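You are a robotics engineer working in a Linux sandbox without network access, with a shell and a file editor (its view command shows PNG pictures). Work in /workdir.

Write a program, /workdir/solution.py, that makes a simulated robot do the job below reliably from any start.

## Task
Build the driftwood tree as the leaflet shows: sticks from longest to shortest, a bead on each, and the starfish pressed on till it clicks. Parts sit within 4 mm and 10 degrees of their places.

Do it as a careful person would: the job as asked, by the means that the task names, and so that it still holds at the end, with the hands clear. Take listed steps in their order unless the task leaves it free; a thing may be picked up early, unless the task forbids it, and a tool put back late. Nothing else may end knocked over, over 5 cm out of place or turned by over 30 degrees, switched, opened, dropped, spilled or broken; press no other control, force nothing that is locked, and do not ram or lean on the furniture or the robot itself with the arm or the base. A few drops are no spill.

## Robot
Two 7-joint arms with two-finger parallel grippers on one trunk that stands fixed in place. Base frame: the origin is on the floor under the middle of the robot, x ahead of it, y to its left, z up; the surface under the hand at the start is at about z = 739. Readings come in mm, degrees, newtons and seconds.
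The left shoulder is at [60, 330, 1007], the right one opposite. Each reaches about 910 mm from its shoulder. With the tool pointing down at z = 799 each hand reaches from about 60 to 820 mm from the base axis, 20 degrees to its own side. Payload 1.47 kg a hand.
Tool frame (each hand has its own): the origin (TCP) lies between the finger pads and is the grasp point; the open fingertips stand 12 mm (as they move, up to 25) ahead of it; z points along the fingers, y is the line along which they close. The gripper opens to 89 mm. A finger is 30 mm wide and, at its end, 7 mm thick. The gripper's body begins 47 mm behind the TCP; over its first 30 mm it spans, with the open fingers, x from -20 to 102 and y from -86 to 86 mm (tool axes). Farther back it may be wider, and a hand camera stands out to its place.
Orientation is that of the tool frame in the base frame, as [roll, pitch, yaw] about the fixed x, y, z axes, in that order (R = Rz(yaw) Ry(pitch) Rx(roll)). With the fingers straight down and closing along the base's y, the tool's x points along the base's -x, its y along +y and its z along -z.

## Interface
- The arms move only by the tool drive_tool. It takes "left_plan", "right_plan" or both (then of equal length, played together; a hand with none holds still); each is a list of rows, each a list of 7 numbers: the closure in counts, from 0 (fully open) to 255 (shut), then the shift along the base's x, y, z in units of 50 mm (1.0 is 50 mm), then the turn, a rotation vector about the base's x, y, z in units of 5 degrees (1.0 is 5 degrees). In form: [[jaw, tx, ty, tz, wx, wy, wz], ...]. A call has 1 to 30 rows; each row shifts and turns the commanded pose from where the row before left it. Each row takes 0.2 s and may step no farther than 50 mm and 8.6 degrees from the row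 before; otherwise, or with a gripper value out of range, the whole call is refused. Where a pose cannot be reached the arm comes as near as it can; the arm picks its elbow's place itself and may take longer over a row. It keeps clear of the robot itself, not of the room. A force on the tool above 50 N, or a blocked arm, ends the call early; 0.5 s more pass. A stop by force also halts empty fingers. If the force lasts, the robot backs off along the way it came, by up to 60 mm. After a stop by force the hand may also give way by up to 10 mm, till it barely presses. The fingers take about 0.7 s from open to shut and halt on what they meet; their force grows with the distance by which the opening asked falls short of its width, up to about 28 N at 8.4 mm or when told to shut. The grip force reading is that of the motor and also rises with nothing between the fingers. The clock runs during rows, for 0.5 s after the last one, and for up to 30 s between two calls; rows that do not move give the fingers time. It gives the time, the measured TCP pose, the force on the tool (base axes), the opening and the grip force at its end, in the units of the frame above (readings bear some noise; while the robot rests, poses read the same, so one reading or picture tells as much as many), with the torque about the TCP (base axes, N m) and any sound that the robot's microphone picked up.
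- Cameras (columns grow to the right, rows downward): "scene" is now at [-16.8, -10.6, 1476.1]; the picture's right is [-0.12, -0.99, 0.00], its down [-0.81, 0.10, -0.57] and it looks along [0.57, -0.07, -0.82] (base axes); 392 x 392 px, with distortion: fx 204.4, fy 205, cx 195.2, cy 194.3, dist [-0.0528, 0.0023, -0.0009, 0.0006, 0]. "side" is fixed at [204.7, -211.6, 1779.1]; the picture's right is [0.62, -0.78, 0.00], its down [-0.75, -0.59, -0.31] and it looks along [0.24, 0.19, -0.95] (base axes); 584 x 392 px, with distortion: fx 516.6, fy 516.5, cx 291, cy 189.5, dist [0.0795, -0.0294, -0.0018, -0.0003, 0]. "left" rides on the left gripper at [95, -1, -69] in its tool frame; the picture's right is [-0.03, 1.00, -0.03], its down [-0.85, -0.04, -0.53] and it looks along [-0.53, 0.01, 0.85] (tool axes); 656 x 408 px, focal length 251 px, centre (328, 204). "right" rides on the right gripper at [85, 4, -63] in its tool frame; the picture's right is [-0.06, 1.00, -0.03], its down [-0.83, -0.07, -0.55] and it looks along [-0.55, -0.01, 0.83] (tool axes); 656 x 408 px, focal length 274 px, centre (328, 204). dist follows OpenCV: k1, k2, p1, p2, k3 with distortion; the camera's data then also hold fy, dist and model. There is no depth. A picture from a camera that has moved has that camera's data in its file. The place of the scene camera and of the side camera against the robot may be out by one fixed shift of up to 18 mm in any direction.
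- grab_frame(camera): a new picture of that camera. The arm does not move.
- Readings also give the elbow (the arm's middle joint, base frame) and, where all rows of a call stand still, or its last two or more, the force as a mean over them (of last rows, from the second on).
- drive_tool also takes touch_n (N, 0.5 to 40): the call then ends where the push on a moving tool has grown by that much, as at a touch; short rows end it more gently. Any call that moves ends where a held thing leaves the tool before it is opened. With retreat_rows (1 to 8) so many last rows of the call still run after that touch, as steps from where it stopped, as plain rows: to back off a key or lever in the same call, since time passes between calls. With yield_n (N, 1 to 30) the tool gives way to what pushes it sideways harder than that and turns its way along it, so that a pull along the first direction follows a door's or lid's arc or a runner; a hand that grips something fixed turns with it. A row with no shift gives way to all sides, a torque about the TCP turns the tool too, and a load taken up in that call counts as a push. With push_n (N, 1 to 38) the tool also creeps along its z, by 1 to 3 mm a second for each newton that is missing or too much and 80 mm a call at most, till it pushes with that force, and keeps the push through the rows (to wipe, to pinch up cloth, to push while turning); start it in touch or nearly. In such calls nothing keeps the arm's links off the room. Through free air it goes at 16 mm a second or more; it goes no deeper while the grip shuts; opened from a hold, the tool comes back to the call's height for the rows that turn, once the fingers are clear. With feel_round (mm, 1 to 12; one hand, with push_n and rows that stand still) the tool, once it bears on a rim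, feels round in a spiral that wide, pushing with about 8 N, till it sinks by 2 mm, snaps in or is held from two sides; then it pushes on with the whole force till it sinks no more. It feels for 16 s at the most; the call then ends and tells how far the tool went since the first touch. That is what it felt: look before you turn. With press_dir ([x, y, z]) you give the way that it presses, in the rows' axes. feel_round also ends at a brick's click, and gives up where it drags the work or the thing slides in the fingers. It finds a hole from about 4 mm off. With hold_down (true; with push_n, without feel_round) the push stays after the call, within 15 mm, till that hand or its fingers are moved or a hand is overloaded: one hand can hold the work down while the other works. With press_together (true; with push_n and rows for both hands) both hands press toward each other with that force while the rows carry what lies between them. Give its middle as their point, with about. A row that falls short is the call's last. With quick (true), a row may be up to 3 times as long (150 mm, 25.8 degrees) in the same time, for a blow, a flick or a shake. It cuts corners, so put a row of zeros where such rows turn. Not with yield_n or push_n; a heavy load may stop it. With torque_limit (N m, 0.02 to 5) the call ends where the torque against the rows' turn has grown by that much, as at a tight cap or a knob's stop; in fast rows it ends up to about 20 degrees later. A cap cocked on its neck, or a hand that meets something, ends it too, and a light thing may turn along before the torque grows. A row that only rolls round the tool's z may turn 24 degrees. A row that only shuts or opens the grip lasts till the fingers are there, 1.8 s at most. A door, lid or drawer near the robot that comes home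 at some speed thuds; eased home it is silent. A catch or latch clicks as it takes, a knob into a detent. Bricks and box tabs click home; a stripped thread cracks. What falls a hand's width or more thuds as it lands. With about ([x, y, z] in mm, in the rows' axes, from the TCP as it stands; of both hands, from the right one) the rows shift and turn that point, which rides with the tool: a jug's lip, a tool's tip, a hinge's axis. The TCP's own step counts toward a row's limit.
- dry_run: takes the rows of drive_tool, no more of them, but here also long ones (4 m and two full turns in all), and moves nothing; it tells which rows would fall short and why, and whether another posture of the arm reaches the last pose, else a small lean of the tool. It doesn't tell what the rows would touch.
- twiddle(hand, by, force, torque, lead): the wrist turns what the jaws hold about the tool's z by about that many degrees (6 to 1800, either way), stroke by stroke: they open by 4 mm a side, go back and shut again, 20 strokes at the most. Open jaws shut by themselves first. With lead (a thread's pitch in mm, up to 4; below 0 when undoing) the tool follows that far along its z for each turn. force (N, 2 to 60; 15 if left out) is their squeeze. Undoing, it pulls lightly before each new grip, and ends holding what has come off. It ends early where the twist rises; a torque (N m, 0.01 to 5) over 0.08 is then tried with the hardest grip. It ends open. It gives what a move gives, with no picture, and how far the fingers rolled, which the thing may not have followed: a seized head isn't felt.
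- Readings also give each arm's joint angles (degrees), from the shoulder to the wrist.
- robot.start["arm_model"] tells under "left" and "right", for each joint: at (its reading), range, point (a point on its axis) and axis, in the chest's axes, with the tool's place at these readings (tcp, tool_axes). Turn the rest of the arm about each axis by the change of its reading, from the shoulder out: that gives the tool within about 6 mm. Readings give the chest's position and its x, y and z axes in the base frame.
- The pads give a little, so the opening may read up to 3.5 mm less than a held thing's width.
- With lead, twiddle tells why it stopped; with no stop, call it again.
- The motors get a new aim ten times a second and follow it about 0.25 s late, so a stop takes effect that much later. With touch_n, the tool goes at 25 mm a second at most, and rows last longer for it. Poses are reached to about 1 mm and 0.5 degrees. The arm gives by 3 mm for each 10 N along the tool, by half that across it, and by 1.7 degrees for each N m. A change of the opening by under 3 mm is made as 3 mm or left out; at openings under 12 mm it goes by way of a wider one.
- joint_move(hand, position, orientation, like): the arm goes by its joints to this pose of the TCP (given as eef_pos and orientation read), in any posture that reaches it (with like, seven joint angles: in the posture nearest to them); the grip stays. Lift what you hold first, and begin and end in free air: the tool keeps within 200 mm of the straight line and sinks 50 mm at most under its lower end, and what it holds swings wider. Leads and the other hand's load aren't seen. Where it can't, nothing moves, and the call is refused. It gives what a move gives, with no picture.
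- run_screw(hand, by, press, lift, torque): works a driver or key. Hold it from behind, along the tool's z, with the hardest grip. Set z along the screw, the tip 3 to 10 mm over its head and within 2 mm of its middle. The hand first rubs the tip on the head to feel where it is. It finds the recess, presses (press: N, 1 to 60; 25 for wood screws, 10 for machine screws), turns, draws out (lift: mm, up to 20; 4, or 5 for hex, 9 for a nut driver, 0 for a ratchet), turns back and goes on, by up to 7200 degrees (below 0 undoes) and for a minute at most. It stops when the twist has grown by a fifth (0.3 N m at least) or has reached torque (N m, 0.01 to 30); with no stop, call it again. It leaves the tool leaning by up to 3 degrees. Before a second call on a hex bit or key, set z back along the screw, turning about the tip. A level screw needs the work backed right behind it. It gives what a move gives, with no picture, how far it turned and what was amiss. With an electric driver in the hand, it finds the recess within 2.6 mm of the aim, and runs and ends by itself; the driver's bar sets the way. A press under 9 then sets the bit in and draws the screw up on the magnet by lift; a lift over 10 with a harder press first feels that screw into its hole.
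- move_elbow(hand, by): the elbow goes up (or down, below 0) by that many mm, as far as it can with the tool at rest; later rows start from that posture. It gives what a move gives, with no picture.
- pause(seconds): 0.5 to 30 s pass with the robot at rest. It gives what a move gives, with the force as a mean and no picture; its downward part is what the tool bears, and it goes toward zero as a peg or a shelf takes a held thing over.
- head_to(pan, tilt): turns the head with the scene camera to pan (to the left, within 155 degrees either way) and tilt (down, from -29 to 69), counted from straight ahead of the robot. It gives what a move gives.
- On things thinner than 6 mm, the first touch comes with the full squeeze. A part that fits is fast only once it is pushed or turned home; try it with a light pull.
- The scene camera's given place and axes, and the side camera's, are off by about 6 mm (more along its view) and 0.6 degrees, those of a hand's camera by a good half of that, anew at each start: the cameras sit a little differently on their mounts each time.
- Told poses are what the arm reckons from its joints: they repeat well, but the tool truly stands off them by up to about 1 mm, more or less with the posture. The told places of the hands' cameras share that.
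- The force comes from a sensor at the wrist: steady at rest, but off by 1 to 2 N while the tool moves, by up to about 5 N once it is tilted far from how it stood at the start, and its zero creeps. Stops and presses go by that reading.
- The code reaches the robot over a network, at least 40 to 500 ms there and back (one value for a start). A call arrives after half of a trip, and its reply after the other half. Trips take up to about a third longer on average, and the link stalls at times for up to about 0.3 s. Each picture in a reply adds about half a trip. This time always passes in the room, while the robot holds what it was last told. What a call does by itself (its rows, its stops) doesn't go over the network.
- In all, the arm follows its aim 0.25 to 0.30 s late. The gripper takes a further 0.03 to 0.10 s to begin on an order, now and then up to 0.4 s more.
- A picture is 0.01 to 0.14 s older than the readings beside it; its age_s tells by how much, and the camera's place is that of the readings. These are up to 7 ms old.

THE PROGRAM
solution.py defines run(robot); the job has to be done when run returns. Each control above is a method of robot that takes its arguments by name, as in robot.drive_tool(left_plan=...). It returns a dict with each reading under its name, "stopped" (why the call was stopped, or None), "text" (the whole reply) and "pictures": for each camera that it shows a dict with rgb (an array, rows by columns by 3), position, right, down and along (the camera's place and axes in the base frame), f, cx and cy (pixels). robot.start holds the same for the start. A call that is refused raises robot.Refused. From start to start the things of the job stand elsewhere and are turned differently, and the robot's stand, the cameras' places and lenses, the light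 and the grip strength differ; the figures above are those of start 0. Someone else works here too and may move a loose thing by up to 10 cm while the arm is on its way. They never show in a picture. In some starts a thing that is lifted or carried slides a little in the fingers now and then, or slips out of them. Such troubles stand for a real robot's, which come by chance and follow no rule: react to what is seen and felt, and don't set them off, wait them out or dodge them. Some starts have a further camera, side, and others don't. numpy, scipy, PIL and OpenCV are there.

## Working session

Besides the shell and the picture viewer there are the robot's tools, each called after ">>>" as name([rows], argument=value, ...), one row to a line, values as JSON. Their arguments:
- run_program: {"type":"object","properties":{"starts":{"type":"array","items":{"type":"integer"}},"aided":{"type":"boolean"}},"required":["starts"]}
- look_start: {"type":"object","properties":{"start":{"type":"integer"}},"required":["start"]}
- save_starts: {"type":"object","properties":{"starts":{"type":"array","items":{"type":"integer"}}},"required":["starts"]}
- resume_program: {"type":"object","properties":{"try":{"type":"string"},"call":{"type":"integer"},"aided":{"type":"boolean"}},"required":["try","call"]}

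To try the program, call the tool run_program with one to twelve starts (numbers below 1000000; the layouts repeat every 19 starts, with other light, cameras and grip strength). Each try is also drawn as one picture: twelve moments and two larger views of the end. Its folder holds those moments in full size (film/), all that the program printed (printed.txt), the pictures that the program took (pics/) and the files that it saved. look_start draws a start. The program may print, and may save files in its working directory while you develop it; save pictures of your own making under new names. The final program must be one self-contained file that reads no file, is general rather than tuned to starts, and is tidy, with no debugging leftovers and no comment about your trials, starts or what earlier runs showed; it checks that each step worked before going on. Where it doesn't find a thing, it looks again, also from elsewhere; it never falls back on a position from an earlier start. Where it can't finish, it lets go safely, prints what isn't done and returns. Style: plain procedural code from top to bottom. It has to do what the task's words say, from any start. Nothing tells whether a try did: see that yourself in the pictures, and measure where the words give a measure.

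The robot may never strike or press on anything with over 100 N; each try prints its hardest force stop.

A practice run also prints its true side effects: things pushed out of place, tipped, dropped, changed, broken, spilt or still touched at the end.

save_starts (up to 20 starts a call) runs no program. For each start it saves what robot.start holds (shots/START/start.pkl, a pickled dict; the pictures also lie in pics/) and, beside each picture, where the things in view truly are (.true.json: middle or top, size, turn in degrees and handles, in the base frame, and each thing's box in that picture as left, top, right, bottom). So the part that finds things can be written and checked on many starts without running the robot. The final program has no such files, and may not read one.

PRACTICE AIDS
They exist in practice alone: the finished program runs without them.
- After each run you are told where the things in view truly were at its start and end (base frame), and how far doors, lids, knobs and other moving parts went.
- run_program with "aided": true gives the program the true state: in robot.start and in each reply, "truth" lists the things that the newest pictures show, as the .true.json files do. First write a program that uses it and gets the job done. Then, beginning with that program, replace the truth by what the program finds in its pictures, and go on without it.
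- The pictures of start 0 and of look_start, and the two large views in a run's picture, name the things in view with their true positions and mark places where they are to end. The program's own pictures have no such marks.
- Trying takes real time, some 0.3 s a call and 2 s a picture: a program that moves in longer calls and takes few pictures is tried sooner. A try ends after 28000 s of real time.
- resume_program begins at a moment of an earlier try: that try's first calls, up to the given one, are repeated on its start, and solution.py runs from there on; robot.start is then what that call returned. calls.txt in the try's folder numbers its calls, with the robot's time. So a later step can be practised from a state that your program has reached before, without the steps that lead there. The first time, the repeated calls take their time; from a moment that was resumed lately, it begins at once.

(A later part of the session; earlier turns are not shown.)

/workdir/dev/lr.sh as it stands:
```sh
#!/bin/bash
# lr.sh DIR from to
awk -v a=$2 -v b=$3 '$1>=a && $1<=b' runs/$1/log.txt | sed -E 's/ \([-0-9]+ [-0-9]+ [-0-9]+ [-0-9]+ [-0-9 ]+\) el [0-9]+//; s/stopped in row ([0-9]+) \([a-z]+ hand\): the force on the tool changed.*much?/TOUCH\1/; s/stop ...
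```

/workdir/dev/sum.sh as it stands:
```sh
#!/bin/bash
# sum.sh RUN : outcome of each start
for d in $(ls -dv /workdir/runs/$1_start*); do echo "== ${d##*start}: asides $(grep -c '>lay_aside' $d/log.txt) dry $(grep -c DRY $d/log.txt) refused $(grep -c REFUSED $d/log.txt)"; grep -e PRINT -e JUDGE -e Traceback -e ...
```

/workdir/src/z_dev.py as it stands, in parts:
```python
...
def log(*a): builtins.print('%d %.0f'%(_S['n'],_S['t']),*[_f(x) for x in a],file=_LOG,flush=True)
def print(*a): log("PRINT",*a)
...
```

```bash
cd /workdir && dev/sum.sh 045 | grep -v -e "tree is built"; python dev/tipstat.py 045; cp -r src src_bak6; dev/lr.sh 044_start1024 118 128 200; grep "^126 " runs/044_start1024/log.txt | cut -c1-500
```

```text
== 107: asides 3 dry 0 refused 0
594 909 JUDGE 0:+0/z-1 1:+0/z-1 2:+0/z-1 3:-1/z-1 4:-1/z-2 5:+0/z-2 6:-1/z-2 7:+0/z+1 loose ()
594 909 END real 1014.89 cpu 30.99
== 1090: asides 3 dry 0 refused 0
398 613 Setback: the fingers are empty.
612 898 JUDGE 0:+1/z-1 1:+2/z-1 2:+1/z-1 3:+1/z-1 4:+0/z-1 5:+1/z-2 6:+0/z-2 7:+0/z+1 loose ()
612 898 END real 1159.29 cpu 27.03
stick 14 depth pct [7.8 8.  8.6 9.1 9.5] retries 4
bead 14 depth pct [ 8.2  8.3  8.4  8.7 10.1] retries 5
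star 2 depth pct [8.4 8.4 8.5 8.8 9.2] retries 0
[('045_start107', 'stick', 9.3, 1.4, 6, 86, True), ('045_start107', 'bead', 8.4, 0.4, 15, 485, True), ('045_start107', 'bead', 8.5, 0.4, 6, 546, True), ('045_start1090', 'bead', 8.7, -1.1, 6, 117, True), ('045_start1090', 'bead', 8.7, -1.6, 6, 288, True), ('045_start1090', 'bead', 9.0, 0.1, 6, 350, True), ('045_start1090', 'stick', 9.0, -0.8, 6, 381, True), ('045_start1090', 'stick', 9.3, 0.2, 16, 472, True), ('045_start1090', 'stick', 8.8, -0.8, 7, 534, True)]
star seat [12.0, 12.0]
30 xy [0.7 1.4 2. ] z [0.5 1.5 2. ]
118 218 mv l [400.5 469.8 1084.8] 0 F (0.4 0.4 -0.1) w 42.4 
119 221 mv r [315.8 88.3 1084.4] 90 F (0.0 -0.1 0.3) w 88.8 
120 221 >add_to_tree {arm=right part={xy=[316.8 87.6] yaw=-80.82 warm=0.29 green=0.03 kind=bead colour=white stray=False number=None} grip={cost=0.46 pose=[316.8 87.6 747.4 90.0 55.7] short=0.0 openin
121 223 mv r [317.9 88.0 828.0] 90 F (-0.3 0.4 0.5) w 42.8 
122 223 truth ((stone tre (502.0 77.0 880.0) -106.0 0) (sea glass (317.0 89.0 752.0) 10.0 0))
122 223 check_from_above -> None 
123 224 mv r [317.5 87.2 812.8] 90 F (0.2 0.1 0.4) w 39.1 
124 225 mv r [317.8 88.2 813.1] 90 F (0.3 0.2 0.3) w 38.9 
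125 228 mv r [318.2 87.9 756.6] 90 F (0.8 -0.5 0.6) w 38.9 
126 231 mv r [317.8 87.1 745.8] 90 F (-0.1 -0.1 0.8) w 38.9 TOUCH11 {'right hand out of reach approached as far as the arm can': 'row 11 (row 11: joint 1 7 at its end (1 is at the shoulder); short by 
126 231 PRINT Setback: the arm fell short of a pose.
126 231 >make_safe 
127 233 mv r [318.8 86.4 1044.1] 90 F (0.2 0.0 0.2) w 38.9 
128 234 mv r [318.6 86.8 1083.8] 90 F (0.2 -0.2 0.2) w 38.9 
126 231     mv r [317.8, 87.1, 745.8] 90 F (-0.1 -0.1 0.8) w 38.9 (175 -31 -129 137 123 24 -175) el 1240 stopped in row 11 (right hand): the force on the tool changed by as mu {'right hand out of reach, approached as far as the arm can': 'row 11 (row 11: joint 1, 7 at its end (1 is at the shoulder); short by 4.0 mm and 1.0 degrees)'}
126 231 PRINT Setback: the arm fell short of a pose.
126 231 >make_safe 
```

```bash
cd /workdir && python - <<'EOF'
import re,glob
for f in sorted(glob.glob('runs/0*/log.txt')):
    r=f[5:8]
    if r not in('017','018','020','021','024','031','044','045'):continue
    L=open(f).read().split('\n');mv=[]
    for k,l in enumerate(L):
        m=re.search(r'>(add_to_tree|lay_aside) .*?xy=(\[.*?\]).*?',l)
        if m: act=m[1][:3];xy=m[2];kind=re.search(r'kind=(\w+)',l)[1];
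        m=re.search(r'^(\d+) (\d+) +mv \w (\[.*?\])',l)
        if m: mv.append((int(m[2]),[round(x) for x in eval(m[3])]))
        if 'fingers are empty' in l:
            nx=[re.sub(r'.*Setback: |.*>|\{.*','',x)[:28] for x in L[k+1:] if 'Setback' in x or '>add_to' in x or '>lay_as' in x][:3]
            print(f[5:-8],act,kind,mv[-2],mv[-1],nx,'BUILT' if any('is built' in x for x in L) else 'FAIL')
EOF
```

```text
017_start11 add stick (581, [520, 234, 744]) (583, [520, 234, 744]) ['add_to_tree  ', 'add_to_tree  ', 'add_to_tree  '] FAIL
017_start18 add stick (596, [712, -218, 738]) (598, [712, -218, 738]) ['add_to_tree  ', 'the stick does not lie along', 'add_to_tree  '] FAIL
018_start3 lay stick (54, [501, -85, 743]) (55, [501, -85, 743]) ['add_to_tree  '] FAIL
020_start10 add stick (319, [439, 79, 761]) (321, [439, 79, 926]) ['lay_aside  ', 'add_to_tree  ', 'add_to_tree  '] BUILT
020_start15 add stick (792, [287, -174, 772]) (794, [287, -175, 1018]) ['the next part is not in sigh', 'the next part is not in sigh', 'the next part is not in sigh'] FAIL
020_start8 add stick (154, [267, 273, 732]) (156, [267, 273, 756]) ['add_to_tree  ', 'add_to_tree  ', 'lay_aside  '] FAIL
020_start8 add stick (602, [465, 14, 731]) (603, [465, 13, 757]) ['add_to_tree  ', 'add_to_tree  ', 'lay_aside  '] FAIL
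020_start8 add star (821, [502, -90, 1025]) (823, [452, 98, 1023]) ['add_to_tree  ', 'the star is no longer where ', 'add_to_tree  '] FAIL
031_start15 add stick (146, [359, 120, 773]) (148, [359, 120, 964]) ['the next part is not in sigh', 'lay_aside  ', 'add_to_tree  '] BUILT
031_start15 add stick (678, [254, 116, 748]) (680, [254, 115, 773]) ['add_to_tree  ', 'lay_aside  ', 'add_to_tree  '] BUILT
031_start37 add stick (555, [579, 236, 738]) (557, [579, 236, 738]) ['add_to_tree  ', 'add_to_tree  ', 'add_to_tree  '] BUILT
031_start38 lay bead (62, [665, -51, 740]) (63, [665, -51, 740]) ['lay_aside  ', 'add_to_tree  ', 'add_to_tree  '] BUILT
031_start8 add stick (151, [266, 273, 757]) (152, [267, 273, 920]) ['the next part is not in sigh', 'lay_aside  ', 'the fingers are empty.'] FAIL
031_start8 lay stick (228, [204, 383, 732]) (230, [204, 382, 731]) ['lay_aside  ', 'the fingers are empty.', 'lay_aside  '] FAIL
031_start8 lay stick (295, [202, 377, 732]) (296, [202, 377, 732]) ['lay_aside  ', 'the fingers are empty.', 'no hand can get at the next '] FAIL
031_start8 lay stick (361, [202, 389, 732]) (363, [202, 389, 732]) ['no hand can get at the next ', 'no hand can get at the next ', 'lay_aside  '] FAIL
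031_start8 lay stick (565, [213, 211, 731]) (566, [213, 211, 731]) [] FAIL
044_start1043 add stick (613, [418, 254, 747]) (615, [418, 254, 747]) ['add_to_tree  ', 'add_to_tree  ', 'add_to_tree  '] BUILT
044_start1083 add stick (737, [461, -39, 739]) (739, [462, -39, 739]) ['add_to_tree  ', 'add_to_tree  ', 'add_to_tree  '] BUILT
045_start1090 add bead (612, [409, -124, 732]) (613, [410, -124, 732]) ['add_to_tree  ', 'add_to_tree  ', 'add_to_tree  '] BUILT
```

```bash
cd /workdir && cat dev/build.sh && dev/build.sh clean && wc -l solution.py && awk 'length>120' solution.py | head && grep -n -i "truth\|debug\|imwrite\|open(\|pickle\|start [0-9]" solution.py | head -20; python -c "import ast;ast.parse(open('solution.py').read())"
```

```text
#!/bin/bash
# build.sh [clean]
cd /workdir; cat src/[a-y]_*.py > solution.py
if [ "$1" != clean ]; then cat dev/wraps.py src/z_dev.py >> solution.py; fi
if [ "$1" = drops ]; then cat dev/drops.py >> solution.py; fi
python -m py_compile solution.py && wc -l solution.py
1571 solution.py
1571 solution.py
```

```bash
cd /workdir && sed -n 1,520p solution.py
```

```text
"""Builds the driftwood tree: sticks and beads threaded on the rod, the starfish pressed on top.

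Lengths are in mm, angles in degrees. A hand's pose is given by the place of the lower corner of
its fingertips, its heading (the level direction in which the fingers lean) and its lean from
straight down. A part is pinched with that corner at its hole; with the hand leaning well over,
the rod passes clear of the gripper and its camera, so the part is led right down to its seat.
"""
from functools import lru_cache
from types import SimpleNamespace as Record

import cv2
import numpy as np
from scipy import ndimage, optimize
from scipy.spatial.transform import Rotation

# The kit at its nominal size; the size of the kit at hand is measured.
PART_COUNT = 15  # seven sticks, each with its bead, and the starfish
STAR_TURN = PART_COUNT - 1
STICK_LENGTHS = np.linspace(200, 57, 7)
STICK_TURNS = (0, 24, -19, 14, -21, 16, 1)  # of their middles from the stone's long axis, as in the leaflet's top view
WIDTH = {"stick": 24.0, "bead": 21.0, "star": 15.0, "fallen star": 40.0}  # where they are gripped
BREADTH = {"stick": 25.0, "bead": 21.0, "star": 15.0, "fallen star": 80.0}  # of what they cover of the table
HEIGHT = {"stick": 16.0, "bead": 11.4, "star": 71.0, "fallen star": 15.0}
STONE_SIZE, STONE_HEIGHT = np.array([126.0, 108.0]), 38.0
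ROD_RADIUS, ROD_HEIGHT, HOLE_RADIUS = 3.0, 247.0, 3.6
STAR_SPAN, STAR_CENTRE, BLOCK_HEIGHT, SOCKET_DEPTH = 61.0, 40.0, 13.4, 15.5
STAR_TOES = 25.5  # the tips of its two legs lie this far below its centre
LEAFLET_SIZE, LEAFLET_SLOPE = (420.0, 297.0), 60.0

# The robot.
HANDS = ("left", "right")
SIDE = {"left": 1, "right": -1}
CORNER = np.array([-15.0, 0.0, 25.0])  # of the fingertips, in the tool frame
FINGERTIPS = np.array([[15.0, 51.8, 11.4], [15.0, -51.8, 11.4]])  # their outer corners on the camera's side, when open
FULL_OPENING = 88.8
GRIP_HEIGHT = 1.2  # of that corner over the underside of a held stick or bead
STAR_GRIP_HEIGHT = 15.5  # and over that of the starfish's socket, clear of the peg of its block
HOVER = 80.0  # height over its grip from which a part is looked at once more
PAD_MIDDLE = {58: 0, 45: 0, 30: 2.5, 15: 6, 0: 15, -15: 24}  # ahead of the corner at a part's height, by lean
RIGHTING_LEAN = 60  # with which a fallen starfish is gripped, to be stood up by a quarter turn of the hand
UPPER_ARM, FOREARM, WRIST_OFFSET, WRIST_BEHIND, ARM_RADIUS = 298.0, 351.0, 76.0, 272.0, 48.0
FOREARM_KINK, FOREARM_CRANK = 13.0, 52.0  # its angle from the line to the elbow, and its offset along the wrist's hinge
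REACH = 615.0  # from the shoulder to the wrist, with some to spare
SURVEY_POSES = ((400, 230, -120, 22), (430, 70, -60, 42), (560, 230, 0, 32), (380, 330, 50, 32))  # left hand's
UP = np.array([0.0, 0.0, 1.0])
CIRCLE = np.array([[np.cos(angle), np.sin(angle), 0.0] for angle in np.radians(np.arange(0, 360, 15))])

# What is brighter than this in a picture has lost its colour, and counts as warm as white things are beside the table.
GLARE, WHITE_WARMTH = 225.0, 0.3

# The part of the room that is mapped: lowest x and y, and extent.
AREA_ORIGIN, AREA_SIZE = np.array([150.0, -580.0]), (760, 1200)
CELL = 2  # of the height maps
CLUTTER_HEIGHT = 45.0  # taken for things that are not of the kit
TABLE_MARGIN = 30.0  # nothing is laid down this near to its edge

# Grades of room round a hand, tightest first: the opening over the part's width, the margins
# for the fingers, the hand and the arm, and what the grade adds to the cost of a way.
CLEARANCES = ((5, (-4, 0, 4), 40), (6, (-2, 0, 8), 25), (7, (0, 2, 8), 14), (8, (2, 4, 18), 3.5),
              (14, (2, 8, 18), 1.5), (16, (8, 18, 30), 0))
ELBOW_ROOM = 110.0  # parts this near to one that cannot be gripped are cleared away
DETOUR_COST = 5.0  # of laying a part down and taking it anew


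class Trouble(Exception):
    """A step did not go as it should."""


def without(records, record):
    return [other for other in records if other is not record]


def changed(record, **changes):
    return Record(**{**vars(record), **changes})


# ---------------------------------------------------------------- geometry

def level(angle):
    """The level unit vector at this angle from the base's x axis."""
    return np.array([np.cos(np.radians(angle)), np.sin(np.radians(angle)), 0.0])


def bearing(vector):
    return np.degrees(np.arctan2(vector[1], vector[0]))


def wrap(angle, period=360.0):
    return (angle + period / 2) % period - period / 2


def at(xy, z):
    return np.array([xy[0], xy[1], z])


def apart(a, b):
    """Level distance between two places."""
    return np.hypot(a[0] - b[0], a[1] - b[1])


def attitude(heading, lean):
    return Rotation.from_euler("ZY", [heading, -lean], degrees=True).as_matrix() @ np.diag([1.0, -1, -1])


def disc(diameter):
    size = int(diameter) | 1
    return cv2.getStructuringElement(cv2.MORPH_ELLIPSE, (size, size))


def on_map(cells, places):
    """What a map of the room holds at these places; 0 outside it."""
    indices = (np.reshape(places[..., :2], (-1, 2)) - AREA_ORIGIN) / CELL
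    return ndimage.map_coordinates(cells, indices.T, order=0).reshape(places.shape[:-1])


def outline(points):
    """Middle, direction, length and mean width of a patch of points, one for each square mm."""
    middle = points.mean(0)
    axis = np.linalg.eigh(np.cov(points.T))[1][:, 1]
    length = np.ptp((points - middle) @ axis)
    return Record(xy=middle, yaw=wrap(bearing(axis), 180), length=length, width=len(points) / length,
                  breadth=np.ptp((points - middle) @ [-axis[1], axis[0]]))


# ---------------------------------------------------------------- moving a hand

def make_arm(robot, name):
    start = robot.start
    last_joint = start[name + "_joint angles"][6]
    arm = Record(robot=robot, name=name, jaw=0, empty_under=None, parked=False, heading=SIDE[name] * last_joint,
                 mount=np.zeros(6), table_colour=np.zeros(4, np.float32),
                 shoulder=np.array(start["chest position"]) + start["arm_model"][name]["point"][0])
    take_readings(arm, start)
    arm.eye = (np.array(start["pictures"][name]["position"]) - arm.tcp) @ arm.axes
    return arm


def take_readings(arm, reply):
    """Notes the hand's state. The heading counts on past half a turn, as the wrist's twist does."""
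    arm.tcp = np.array(reply[arm.name + "_eef_pos"], float)
    arm.axes = Rotation.from_euler("xyz", reply[arm.name + "_orientation"], degrees=True).as_matrix()
    arm.corner = arm.tcp + arm.axes @ CORNER
    arm.heading += wrap(bearing(arm.axes[:, 0]) - arm.heading)
    arm.lean = np.degrees(np.arcsin(arm.axes[2, 0]))
    arm.force = np.array(reply.get(arm.name + "_mean force", reply[arm.name + "_contact_force"]), float)
    arm.opening = reply[arm.name + "_gripper_width"]
    arm.heard = str(reply.get("heard") or "")


def pose_of(arm):
    return np.r_[arm.corner, arm.heading, arm.lean]


def pose_for(arm, corner, heading, lean):
    """A pose as five numbers, its heading taken the way round that twists the wrist least."""
    outward = bearing(corner - arm.shoulder)
    return np.r_[corner, outward + wrap(heading - outward), lean]


def rows_between(start, goal, jaw, step, turn):
    change = goal - start
    count = int(max(1, np.ceil(np.linalg.norm(change[:3]) / step), np.ceil(np.hypot(*change[3:]) / turn)))
    poses = np.linspace(start, goal, count + 1)
    axes = np.array([attitude(*pose[3:]) for pose in poses])
    shifts = np.diff(poses[:, :3] - axes @ CORNER, axis=0)
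    turns = Rotation.from_matrix(axes[1:] @ axes[:-1].transpose(0, 2, 1)).as_rotvec(degrees=True)
    return np.c_[np.full(count, jaw), shifts / 50, turns / 5].tolist()


def drive(arm, rows, touch=None):
    """Plays rows; tells whether a touch of that force, if one is given, ended them."""
    arm.parked = False
    options = {"touch_n": touch} if touch else {}
    for first in range(0, len(rows), 30):
        try:
            reply = arm.robot.drive_tool(**{arm.name + "_plan": rows[first:first + 30]}, **options)
        except arm.robot.Refused as refusal:
            raise Trouble(f"a move was refused: {refusal}")
        take_readings(arm, reply)
        if arm.empty_under and arm.opening < arm.empty_under or "left the tool" in (reply["stopped"] or ""):
            raise Trouble("the fingers are empty")
        if any("out of reach" in key for key in reply):
            raise Trouble("the arm fell short of a pose")
        if reply["stopped"] and not touch:
            raise Trouble(f"a move was stopped: {reply['stopped']}")
        if reply["stopped"]:
            return True
    return False


def rows_along(arm, poses, step=45.0, turn=8.0):
    return [row for start, goal in zip([pose_of(arm)] + poses, poses)
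            for row in rows_between(start, goal, arm.jaw, step, turn)]


def move_to(arm, pose, step=45.0, touch=None):
    return drive(arm, rows_along(arm, [pose], step), touch)


def shift(arm, vector, step=45.0, touch=None):
    return move_to(arm, pose_of(arm) + np.r_[vector, 0, 0], step, touch)


def go_to_height(arm, z, step=45.0, touch=None):
    return shift(arm, UP * (z - arm.corner[2]), step, touch)


def come_to_rest(arm):
    """Waits till the arm has caught up with its last move."""
    for _ in range(4):
        before = arm.corner
        take_readings(arm, arm.robot.pause(seconds=0.5))
        if np.linalg.norm(arm.corner - before) < 1.5:
            break


def settle_at(arm, corner):
    """Brings the corner to a place nearby, and takes out what the arm misses it by."""
    come_to_rest(arm)
    shift(arm, corner - arm.corner, 30)
    come_to_rest(arm)
    if apart(corner, arm.corner) > 0.7:
        shift(arm, (corner - arm.corner) * 0.6)


def set_jaw(arm, opening):
    """Sets the opening that the next rows ask for."""
    arm.jaw, arm.empty_under = int(255 * (1 - min(opening / FULL_OPENING, 1))), None


def squeeze(arm, opening=0.0):
    """Has the next rows grip a part: with the full force, or more gently if the opening is just under its width."""
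    set_jaw(arm, opening)
    arm.empty_under = max(opening + 1, 5)


def rest(arm, rows=2):
    drive(arm, [[arm.jaw, 0, 0, 0, 0, 0, 0]] * rows)


def can_reach(arm, poses):
    rows = rows_along(arm, poses, 400, 36)
    try:
        reply = arm.robot.dry_run(**{arm.name + "_plan": rows[:30]})
    except arm.robot.Refused:
        return False
    return not any("fall short" in key for key in reply)


def carry_height(world):
    """A height of the corner at which a hand and its load pass over everything."""
    tree = ROD_HEIGHT + (HEIGHT["star"] - SOCKET_DEPTH if world.topped else 0)
    return world.table + max(tree * world.scale, 255) + 28 + 10 * (world.built == STAR_TURN)


def swing_height(world):
    """The same for a move by the joints, in which the hand may sag."""
    return carry_height(world) + 40


def raised(pose, z):
    return np.r_[pose[:2], z, pose[3:]]


def wrist_of(pose):
    return pose[:3] - attitude(*pose[3:]) @ [CORNER[0], 0, WRIST_BEHIND]


def too_far(arm, pose):
    x, y, z = (arm.shoulder - wrist_of(pose)) @ attitude(*pose[3:])
    return np.hypot(np.hypot(x, y) - WRIST_OFFSET, z) > REACH


def over(arm, pose, z):
    """The pose at the height z over this one, drawn toward the shoulder as far as the arm's length demands."""
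    pose = raised(pose, z)
    while too_far(arm, pose) and apart(wrist_of(pose), arm.shoulder) > 300:
        pose[:3] += 5 * level(bearing(arm.shoulder - wrist_of(pose)))
    return pose


def way_up(arm, pose, z):
    return [over(arm, pose, height) for height in np.linspace(pose[2], z, 4)[1:]]


def rise(arm, z):
    if arm.corner[2] < z - 5:
        drive(arm, rows_along(arm, way_up(arm, pose_of(arm), z)))


def come_down(arm, pose):
    """Goes at the hand's height to over a pose, and down to it."""
    drive(arm, rows_along(arm, way_up(arm, pose, arm.corner[2])[::-1] + [pose]))


def swing_to(world, arm, pose):
    """Takes an empty hand to a pose high up, with the arm unwound and its elbow up; tells whether it got there."""
    rise(arm, swing_height(world))
    axes, side = attitude(*pose[3:]), SIDE[arm.name]
    outward = bearing(wrist_of(pose) - arm.shoulder)
    try:
        reply = arm.robot.joint_move(hand=arm.name, position=(pose[:3] - axes @ CORNER).tolist(),
                                     orientation=Rotation.from_matrix(axes).as_euler("xyz", degrees=True).tolist(),
                                     like=[-side * outward, -15, 0, 125, 0, 65 - pose[4], side * (pose[3] - outward)])
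    except arm.robot.Refused:
        return can_reach(arm, [pose]) and not move_to(arm, pose)
    arm.parked, arm.heading = False, pose[3]
    take_readings(arm, reply)
    if reply["stopped"]:
        raise Trouble(f"a move was stopped: {reply['stopped']}")
    return True


def park(world, arm):
    for x, y in ((400, 470), (480, 420), (420, 330)):
        arm.parked = arm.parked or swing_to(world, arm, np.array([x, SIDE[arm.name] * y, swing_height(world), 0, 28]))
    if not arm.parked:
        raise Trouble("an arm does not get out of the way")


def make_room_for(world, arm):
    for other in world.arms.values():
        if other is not arm:
            park(world, other)


# ---------------------------------------------------------------- pictures

def make_view(arm, picture):
    """A hand camera's picture as channels warm (red over blue), green and light, all logarithmic
    and counted from the table's colour, and a fourth that is 1 where no finger is in the way."""
    red, green, blue = np.log(cv2.GaussianBlur(picture["rgb"].astype(np.float32), (0, 0), 0.6) + 6).transpose(2, 0, 1)
    view = Record(
        arm=arm, tcp=arm.tcp, axes=arm.axes, corner=arm.corner, heading=arm.heading,
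        told_place=np.array(picture["position"], float),
        told_axes=np.array([picture["right"], picture["down"], picture["along"]], float).T,
        lens=np.array([[picture["f"], 0, picture["cx"] - 0.5], [0, picture["f"], picture["cy"] - 0.5], [0, 0, 1]]),
        image=np.dstack([red - blue, green - (red + blue) / 2, (red + green + blue) / 3, np.ones_like(red)]))
    clear = np.ones(red.shape, np.uint8)
    for side in (1, -1):
        inner = arm.opening / 2
        finger = [(x, side * y, z) for x in (-16, 16) for y, z in
                  ((inner, 25), (inner + 9, 25), (inner, -20), (inner + 22, -10), (10, -50), (inner + 45, -50))]
        pixels = project(view, arm.tcp + np.array(finger) @ arm.axes.T)
        cv2.fillConvexPoly(clear, cv2.convexHull(np.int32(pixels)), 0)
    view.image[..., 3] = cv2.erode(clear, disc(15), borderValue=1)
    return view


def camera(view):
    """Place and axes of a view's camera, with the correction found for its mount."""
    mount = view.arm.mount
    return (view.told_place + view.told_axes @ mount[:3],
            view.told_axes @ Rotation.from_rotvec(mount[3:], degrees=True).as_matrix())


def project(view, points):
    place, axes = camera(view)
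    seen = (points - place) @ axes @ view.lens.T
    return seen[..., :2] / np.maximum(seen[..., 2:], 1.0)


def on_level(view, pixels, z):
    """Where the rays through these pixels meet the level z."""
    place, axes = camera(view)
    rays = np.insert(pixels, 2, 1.0, axis=-1) @ np.linalg.inv(view.lens).T @ axes.T
    return place + rays * ((z - place[2]) / rays[..., 2])[..., None]


def sample(view, points):
    """The view's channels at these points of the room; all 0 outside the picture."""
    pixels = project(view, points).astype(np.float32)
    rows = pixels.reshape(-1, pixels.shape[-2], 2)
    values = cv2.remap(view.image, rows, None, cv2.INTER_LINEAR).reshape(*pixels.shape[:-1], 4)
    inside = ((pixels >= 0) & (pixels <= np.array(view.image.shape[1::-1]) - 1)).all(-1)
    overexposed = values[..., 2] > np.log(GLARE)
    values -= view.arm.table_colour
    values[overexposed, 0] = np.maximum(values[overexposed, 0], WHITE_WARMTH)
    return values * inside[..., None]


def lattice(origin, size, z, step=1.0):
    """Points on the level z, rows along x and columns along y."""
    x, y = np.mgrid[0:size[0]:step, 0:size[1]:step].astype(np.float32)
    return np.dstack([x + origin[0], y + origin[1], np.full_like(x, z)])


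def learn_table_colour(arm, views, table):
    """The commonest colour in the middle of the work area, as this arm's camera sees it."""
    arm.table_colour = np.zeros(4, np.float32)
    values = np.vstack([sample(view, lattice((380, -220), (240, 480), table, 4)).reshape(-1, 4) for view in views])
    values = values[values[:, 3] > 0.5]
    colour = np.median(values, 0)
    for _ in range(4):
        colour = np.median(values[np.hypot(*(values - colour)[:, :2].T) < 0.12], 0)
    arm.table_colour[:3] = colour[:3]


def tints(values):
    """How green, blue and pale (wood, stone, white) samples are; 1 is about half way from the table."""
    warm, green, light = values[..., 0], values[..., 1], values[..., 2]
    return {"green": green / 0.25, "blue": -warm / 0.3,
            "white": (warm + 0.25 * np.clip(light, 0, 1) - np.clip(green - 0.1, 0, 1)) / 0.28}


def patches(mask, thinnest):
    """The connected patches of a mask, thin links cut, as arrays of (row, column)."""
    mask = mask.astype(np.uint8)
    gaps, count = ndimage.label(mask == 0)
    mask[(np.bincount(gaps.ravel(), minlength=count + 1) < 150)[gaps]] = 1
    labels, _ = ndimage.label(cv2.morphologyEx(mask, cv2.MORPH_OPEN, disc(thinnest)))
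    return [np.argwhere(labels[box] == number + 1) + [box[0].start, box[1].start]
            for number, box in enumerate(ndimage.find_objects(labels))]


def convex_hull(mask):
    hull = np.zeros(mask.shape, np.uint8)
    return cv2.fillConvexPoly(hull, cv2.convexHull(cv2.findNonZero(np.uint8(mask))), 1) if mask.any() else hull


def surroundings(values, cells, reach):
    """The samples on a band round a patch, up to reach away from it."""
    low = cells.min(0) - reach
    mask = np.zeros(np.ptp(cells, axis=0) + 2 * reach + 1, np.uint8)
    mask[tuple((cells - low).T)] = 1
    band = np.argwhere(cv2.dilate(mask, disc(2 * reach)) > cv2.dilate(mask, disc(2 * reach - 4))) + low
    return values[tuple(np.clip(band, 0, np.array(values.shape[:2]) - 1).T)]


def is_table(values):
    return (np.hypot(values[..., 0], values[..., 1] * 1.3) < 0.19) & (values[..., 3] > 0.5)


# ---------------------------------------------------------------- finding things in pictures

def dark_spot(view, xy, z, reach):
    """The most hole-like spot within reach of xy on the level z, and how much darker it is than all round it."""
    step, half = 0.5, reach + 7
    light = sample(view, lattice(xy - half, (2 * half, 2 * half), z, step))[..., 2]
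    light = cv2.GaussianBlur(light, (0, 0), 1.3 / step)
    around = [np.roll(light, np.int32(np.round(level(a)[:2] * 6.5 / step)), (0, 1)) for a in range(0, 360, 30)]
    inner = np.s_[14:-14, 14:-14]
    depth = (np.mean(around, 0) - light)[inner]
    cell = np.unravel_index(depth.argmax(), depth.shape)
    return xy - reach + np.array(cell) * step, (np.sort(around, 0)[2] - light)[inner][cell]


def spot_parts(view, table):
    """The sticks and beads that lie wholly in view on the table, hole up."""
    z = table + 7
    values = sample(view, lattice(AREA_ORIGIN, AREA_SIZE, z))
    place = camera(view)[0]
    on_table = cv2.erode(convex_hull(bare_table([view], table)), disc(5)) & (values[..., 3] > 0.5)
    found = []
    for colour, tint in tints(values).items():
        for cells in patches((tint > 1) & on_table, 15):
            if not 220 < len(cells) < 10000:
                continue
            part, around = outline(cells + AREA_ORIGIN), surroundings(values, cells, 5)
            slant = (part.xy - place[:2]) / (place[2] - z)
            if around[:, 3].min() < 0.5 or is_table(around).mean() < 0.5 or np.hypot(*slant) > 0.95:
                continue
            part.warm, part.green = np.median(values[tuple(cells.T)][:, :2], 0)
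            if part.length < 28 + 12 * np.hypot(*slant) and part.warm < 0.55:
                part.kind, part.colour = "bead", colour
            elif (colour == "white" and 0.35 < part.warm < 0.85
                  and part.length > 48 and part.breadth < 36 + 10 * np.hypot(*slant)):
                part.kind, part.colour = "stick", "wood"
                part.length -= 1.5 + 6 * abs(slant @ level(part.yaw)[:2])  # blur and the end faces add this much
            else:
                continue
            part.hole, depth = dark_spot(view, part.xy, table + HEIGHT[part.kind], 6)
            if depth > 0.08 and apart(part.hole, part.xy) < 4.5:
                part.view, part.slant, part.pixel = view, np.hypot(*slant), project(view, at(part.xy, z))
                part.stray = False
                found.append(part)
    return found


def spot_stray(views, world, model, taken):
    """A stick or bead like the model, however it has come to lie: on its side, against other things or
    at the table's edge. The map taken marks where other things are known to be."""
    values = np.array([sample(view, lattice(AREA_ORIGIN, AREA_SIZE, world.table + 10, CELL)) for view in views])
    alike = np.exp(-(((values[..., :2] - [model.warm, model.green]) / 0.22) ** 2).sum(-1))
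    alike = (alike * values[..., 3]).sum(0) / (values[..., 3].sum(0) + 0.2)
    on_table = cv2.dilate(np.uint8(world.table_top), disc(2 * TABLE_MARGIN / CELL))
    alike *= np.where(taken, 0.3, np.where(on_table, 1, 0.5))
    half = (model.length - 20) / 2 if model.kind == "stick" else 0
    offsets = CELL * (np.dstack(np.indices((141, 141))) - 70)
    scores = []
    for yaw in range(0, 180, 4):
        along, across = offsets @ level(yaw)[:2], offsets @ level(yaw + 90)[:2]
        away = np.hypot(np.maximum(abs(along) - half, 0), across) / world.scale
        core, rim = away < 7, (17 < away) & (away < 23)
        scores.append(cv2.filter2D(alike, -1, core / core.sum() - 0.7 * rim / rim.sum()))
    turn, *cell = np.unravel_index(np.argmax(scores), np.shape(scores))
    stray = changed(model, xy=AREA_ORIGIN + CELL * np.array(cell), yaw=4 * turn, stray=True, match=np.max(scores))
    return stray if stray.match > 0.35 else None


def is_piece_of(part, stick):
    """Whether a sighting of a stick shows only some of a longer one."""
    along, across = np.array([level(stick.yaw), level(stick.yaw + 90)])[:, :2] @ (part.xy - stick.xy)
    lies_on_it = abs(along) < stick.length / 2 and abs(across) < 10
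    return lies_on_it and part.kind == "stick" and part.length < stick.length - 15


def group_sightings(views, table, within):
    """For each part its sightings in these views, the most upright one first."""
    groups = []
    for part in sorted((part for view in views for part in spot_parts(view, table)), key=lambda part: part.slant):
        same = [group for group in groups if group[0].colour == part.colour and apart(group[0].xy, part.xy) < within]
        if same:
            same[0].append(part)
        elif not any(is_piece_of(part, group[0]) for group in groups):
            groups.append([part])
    return groups


def spot_fingertips(views):
```

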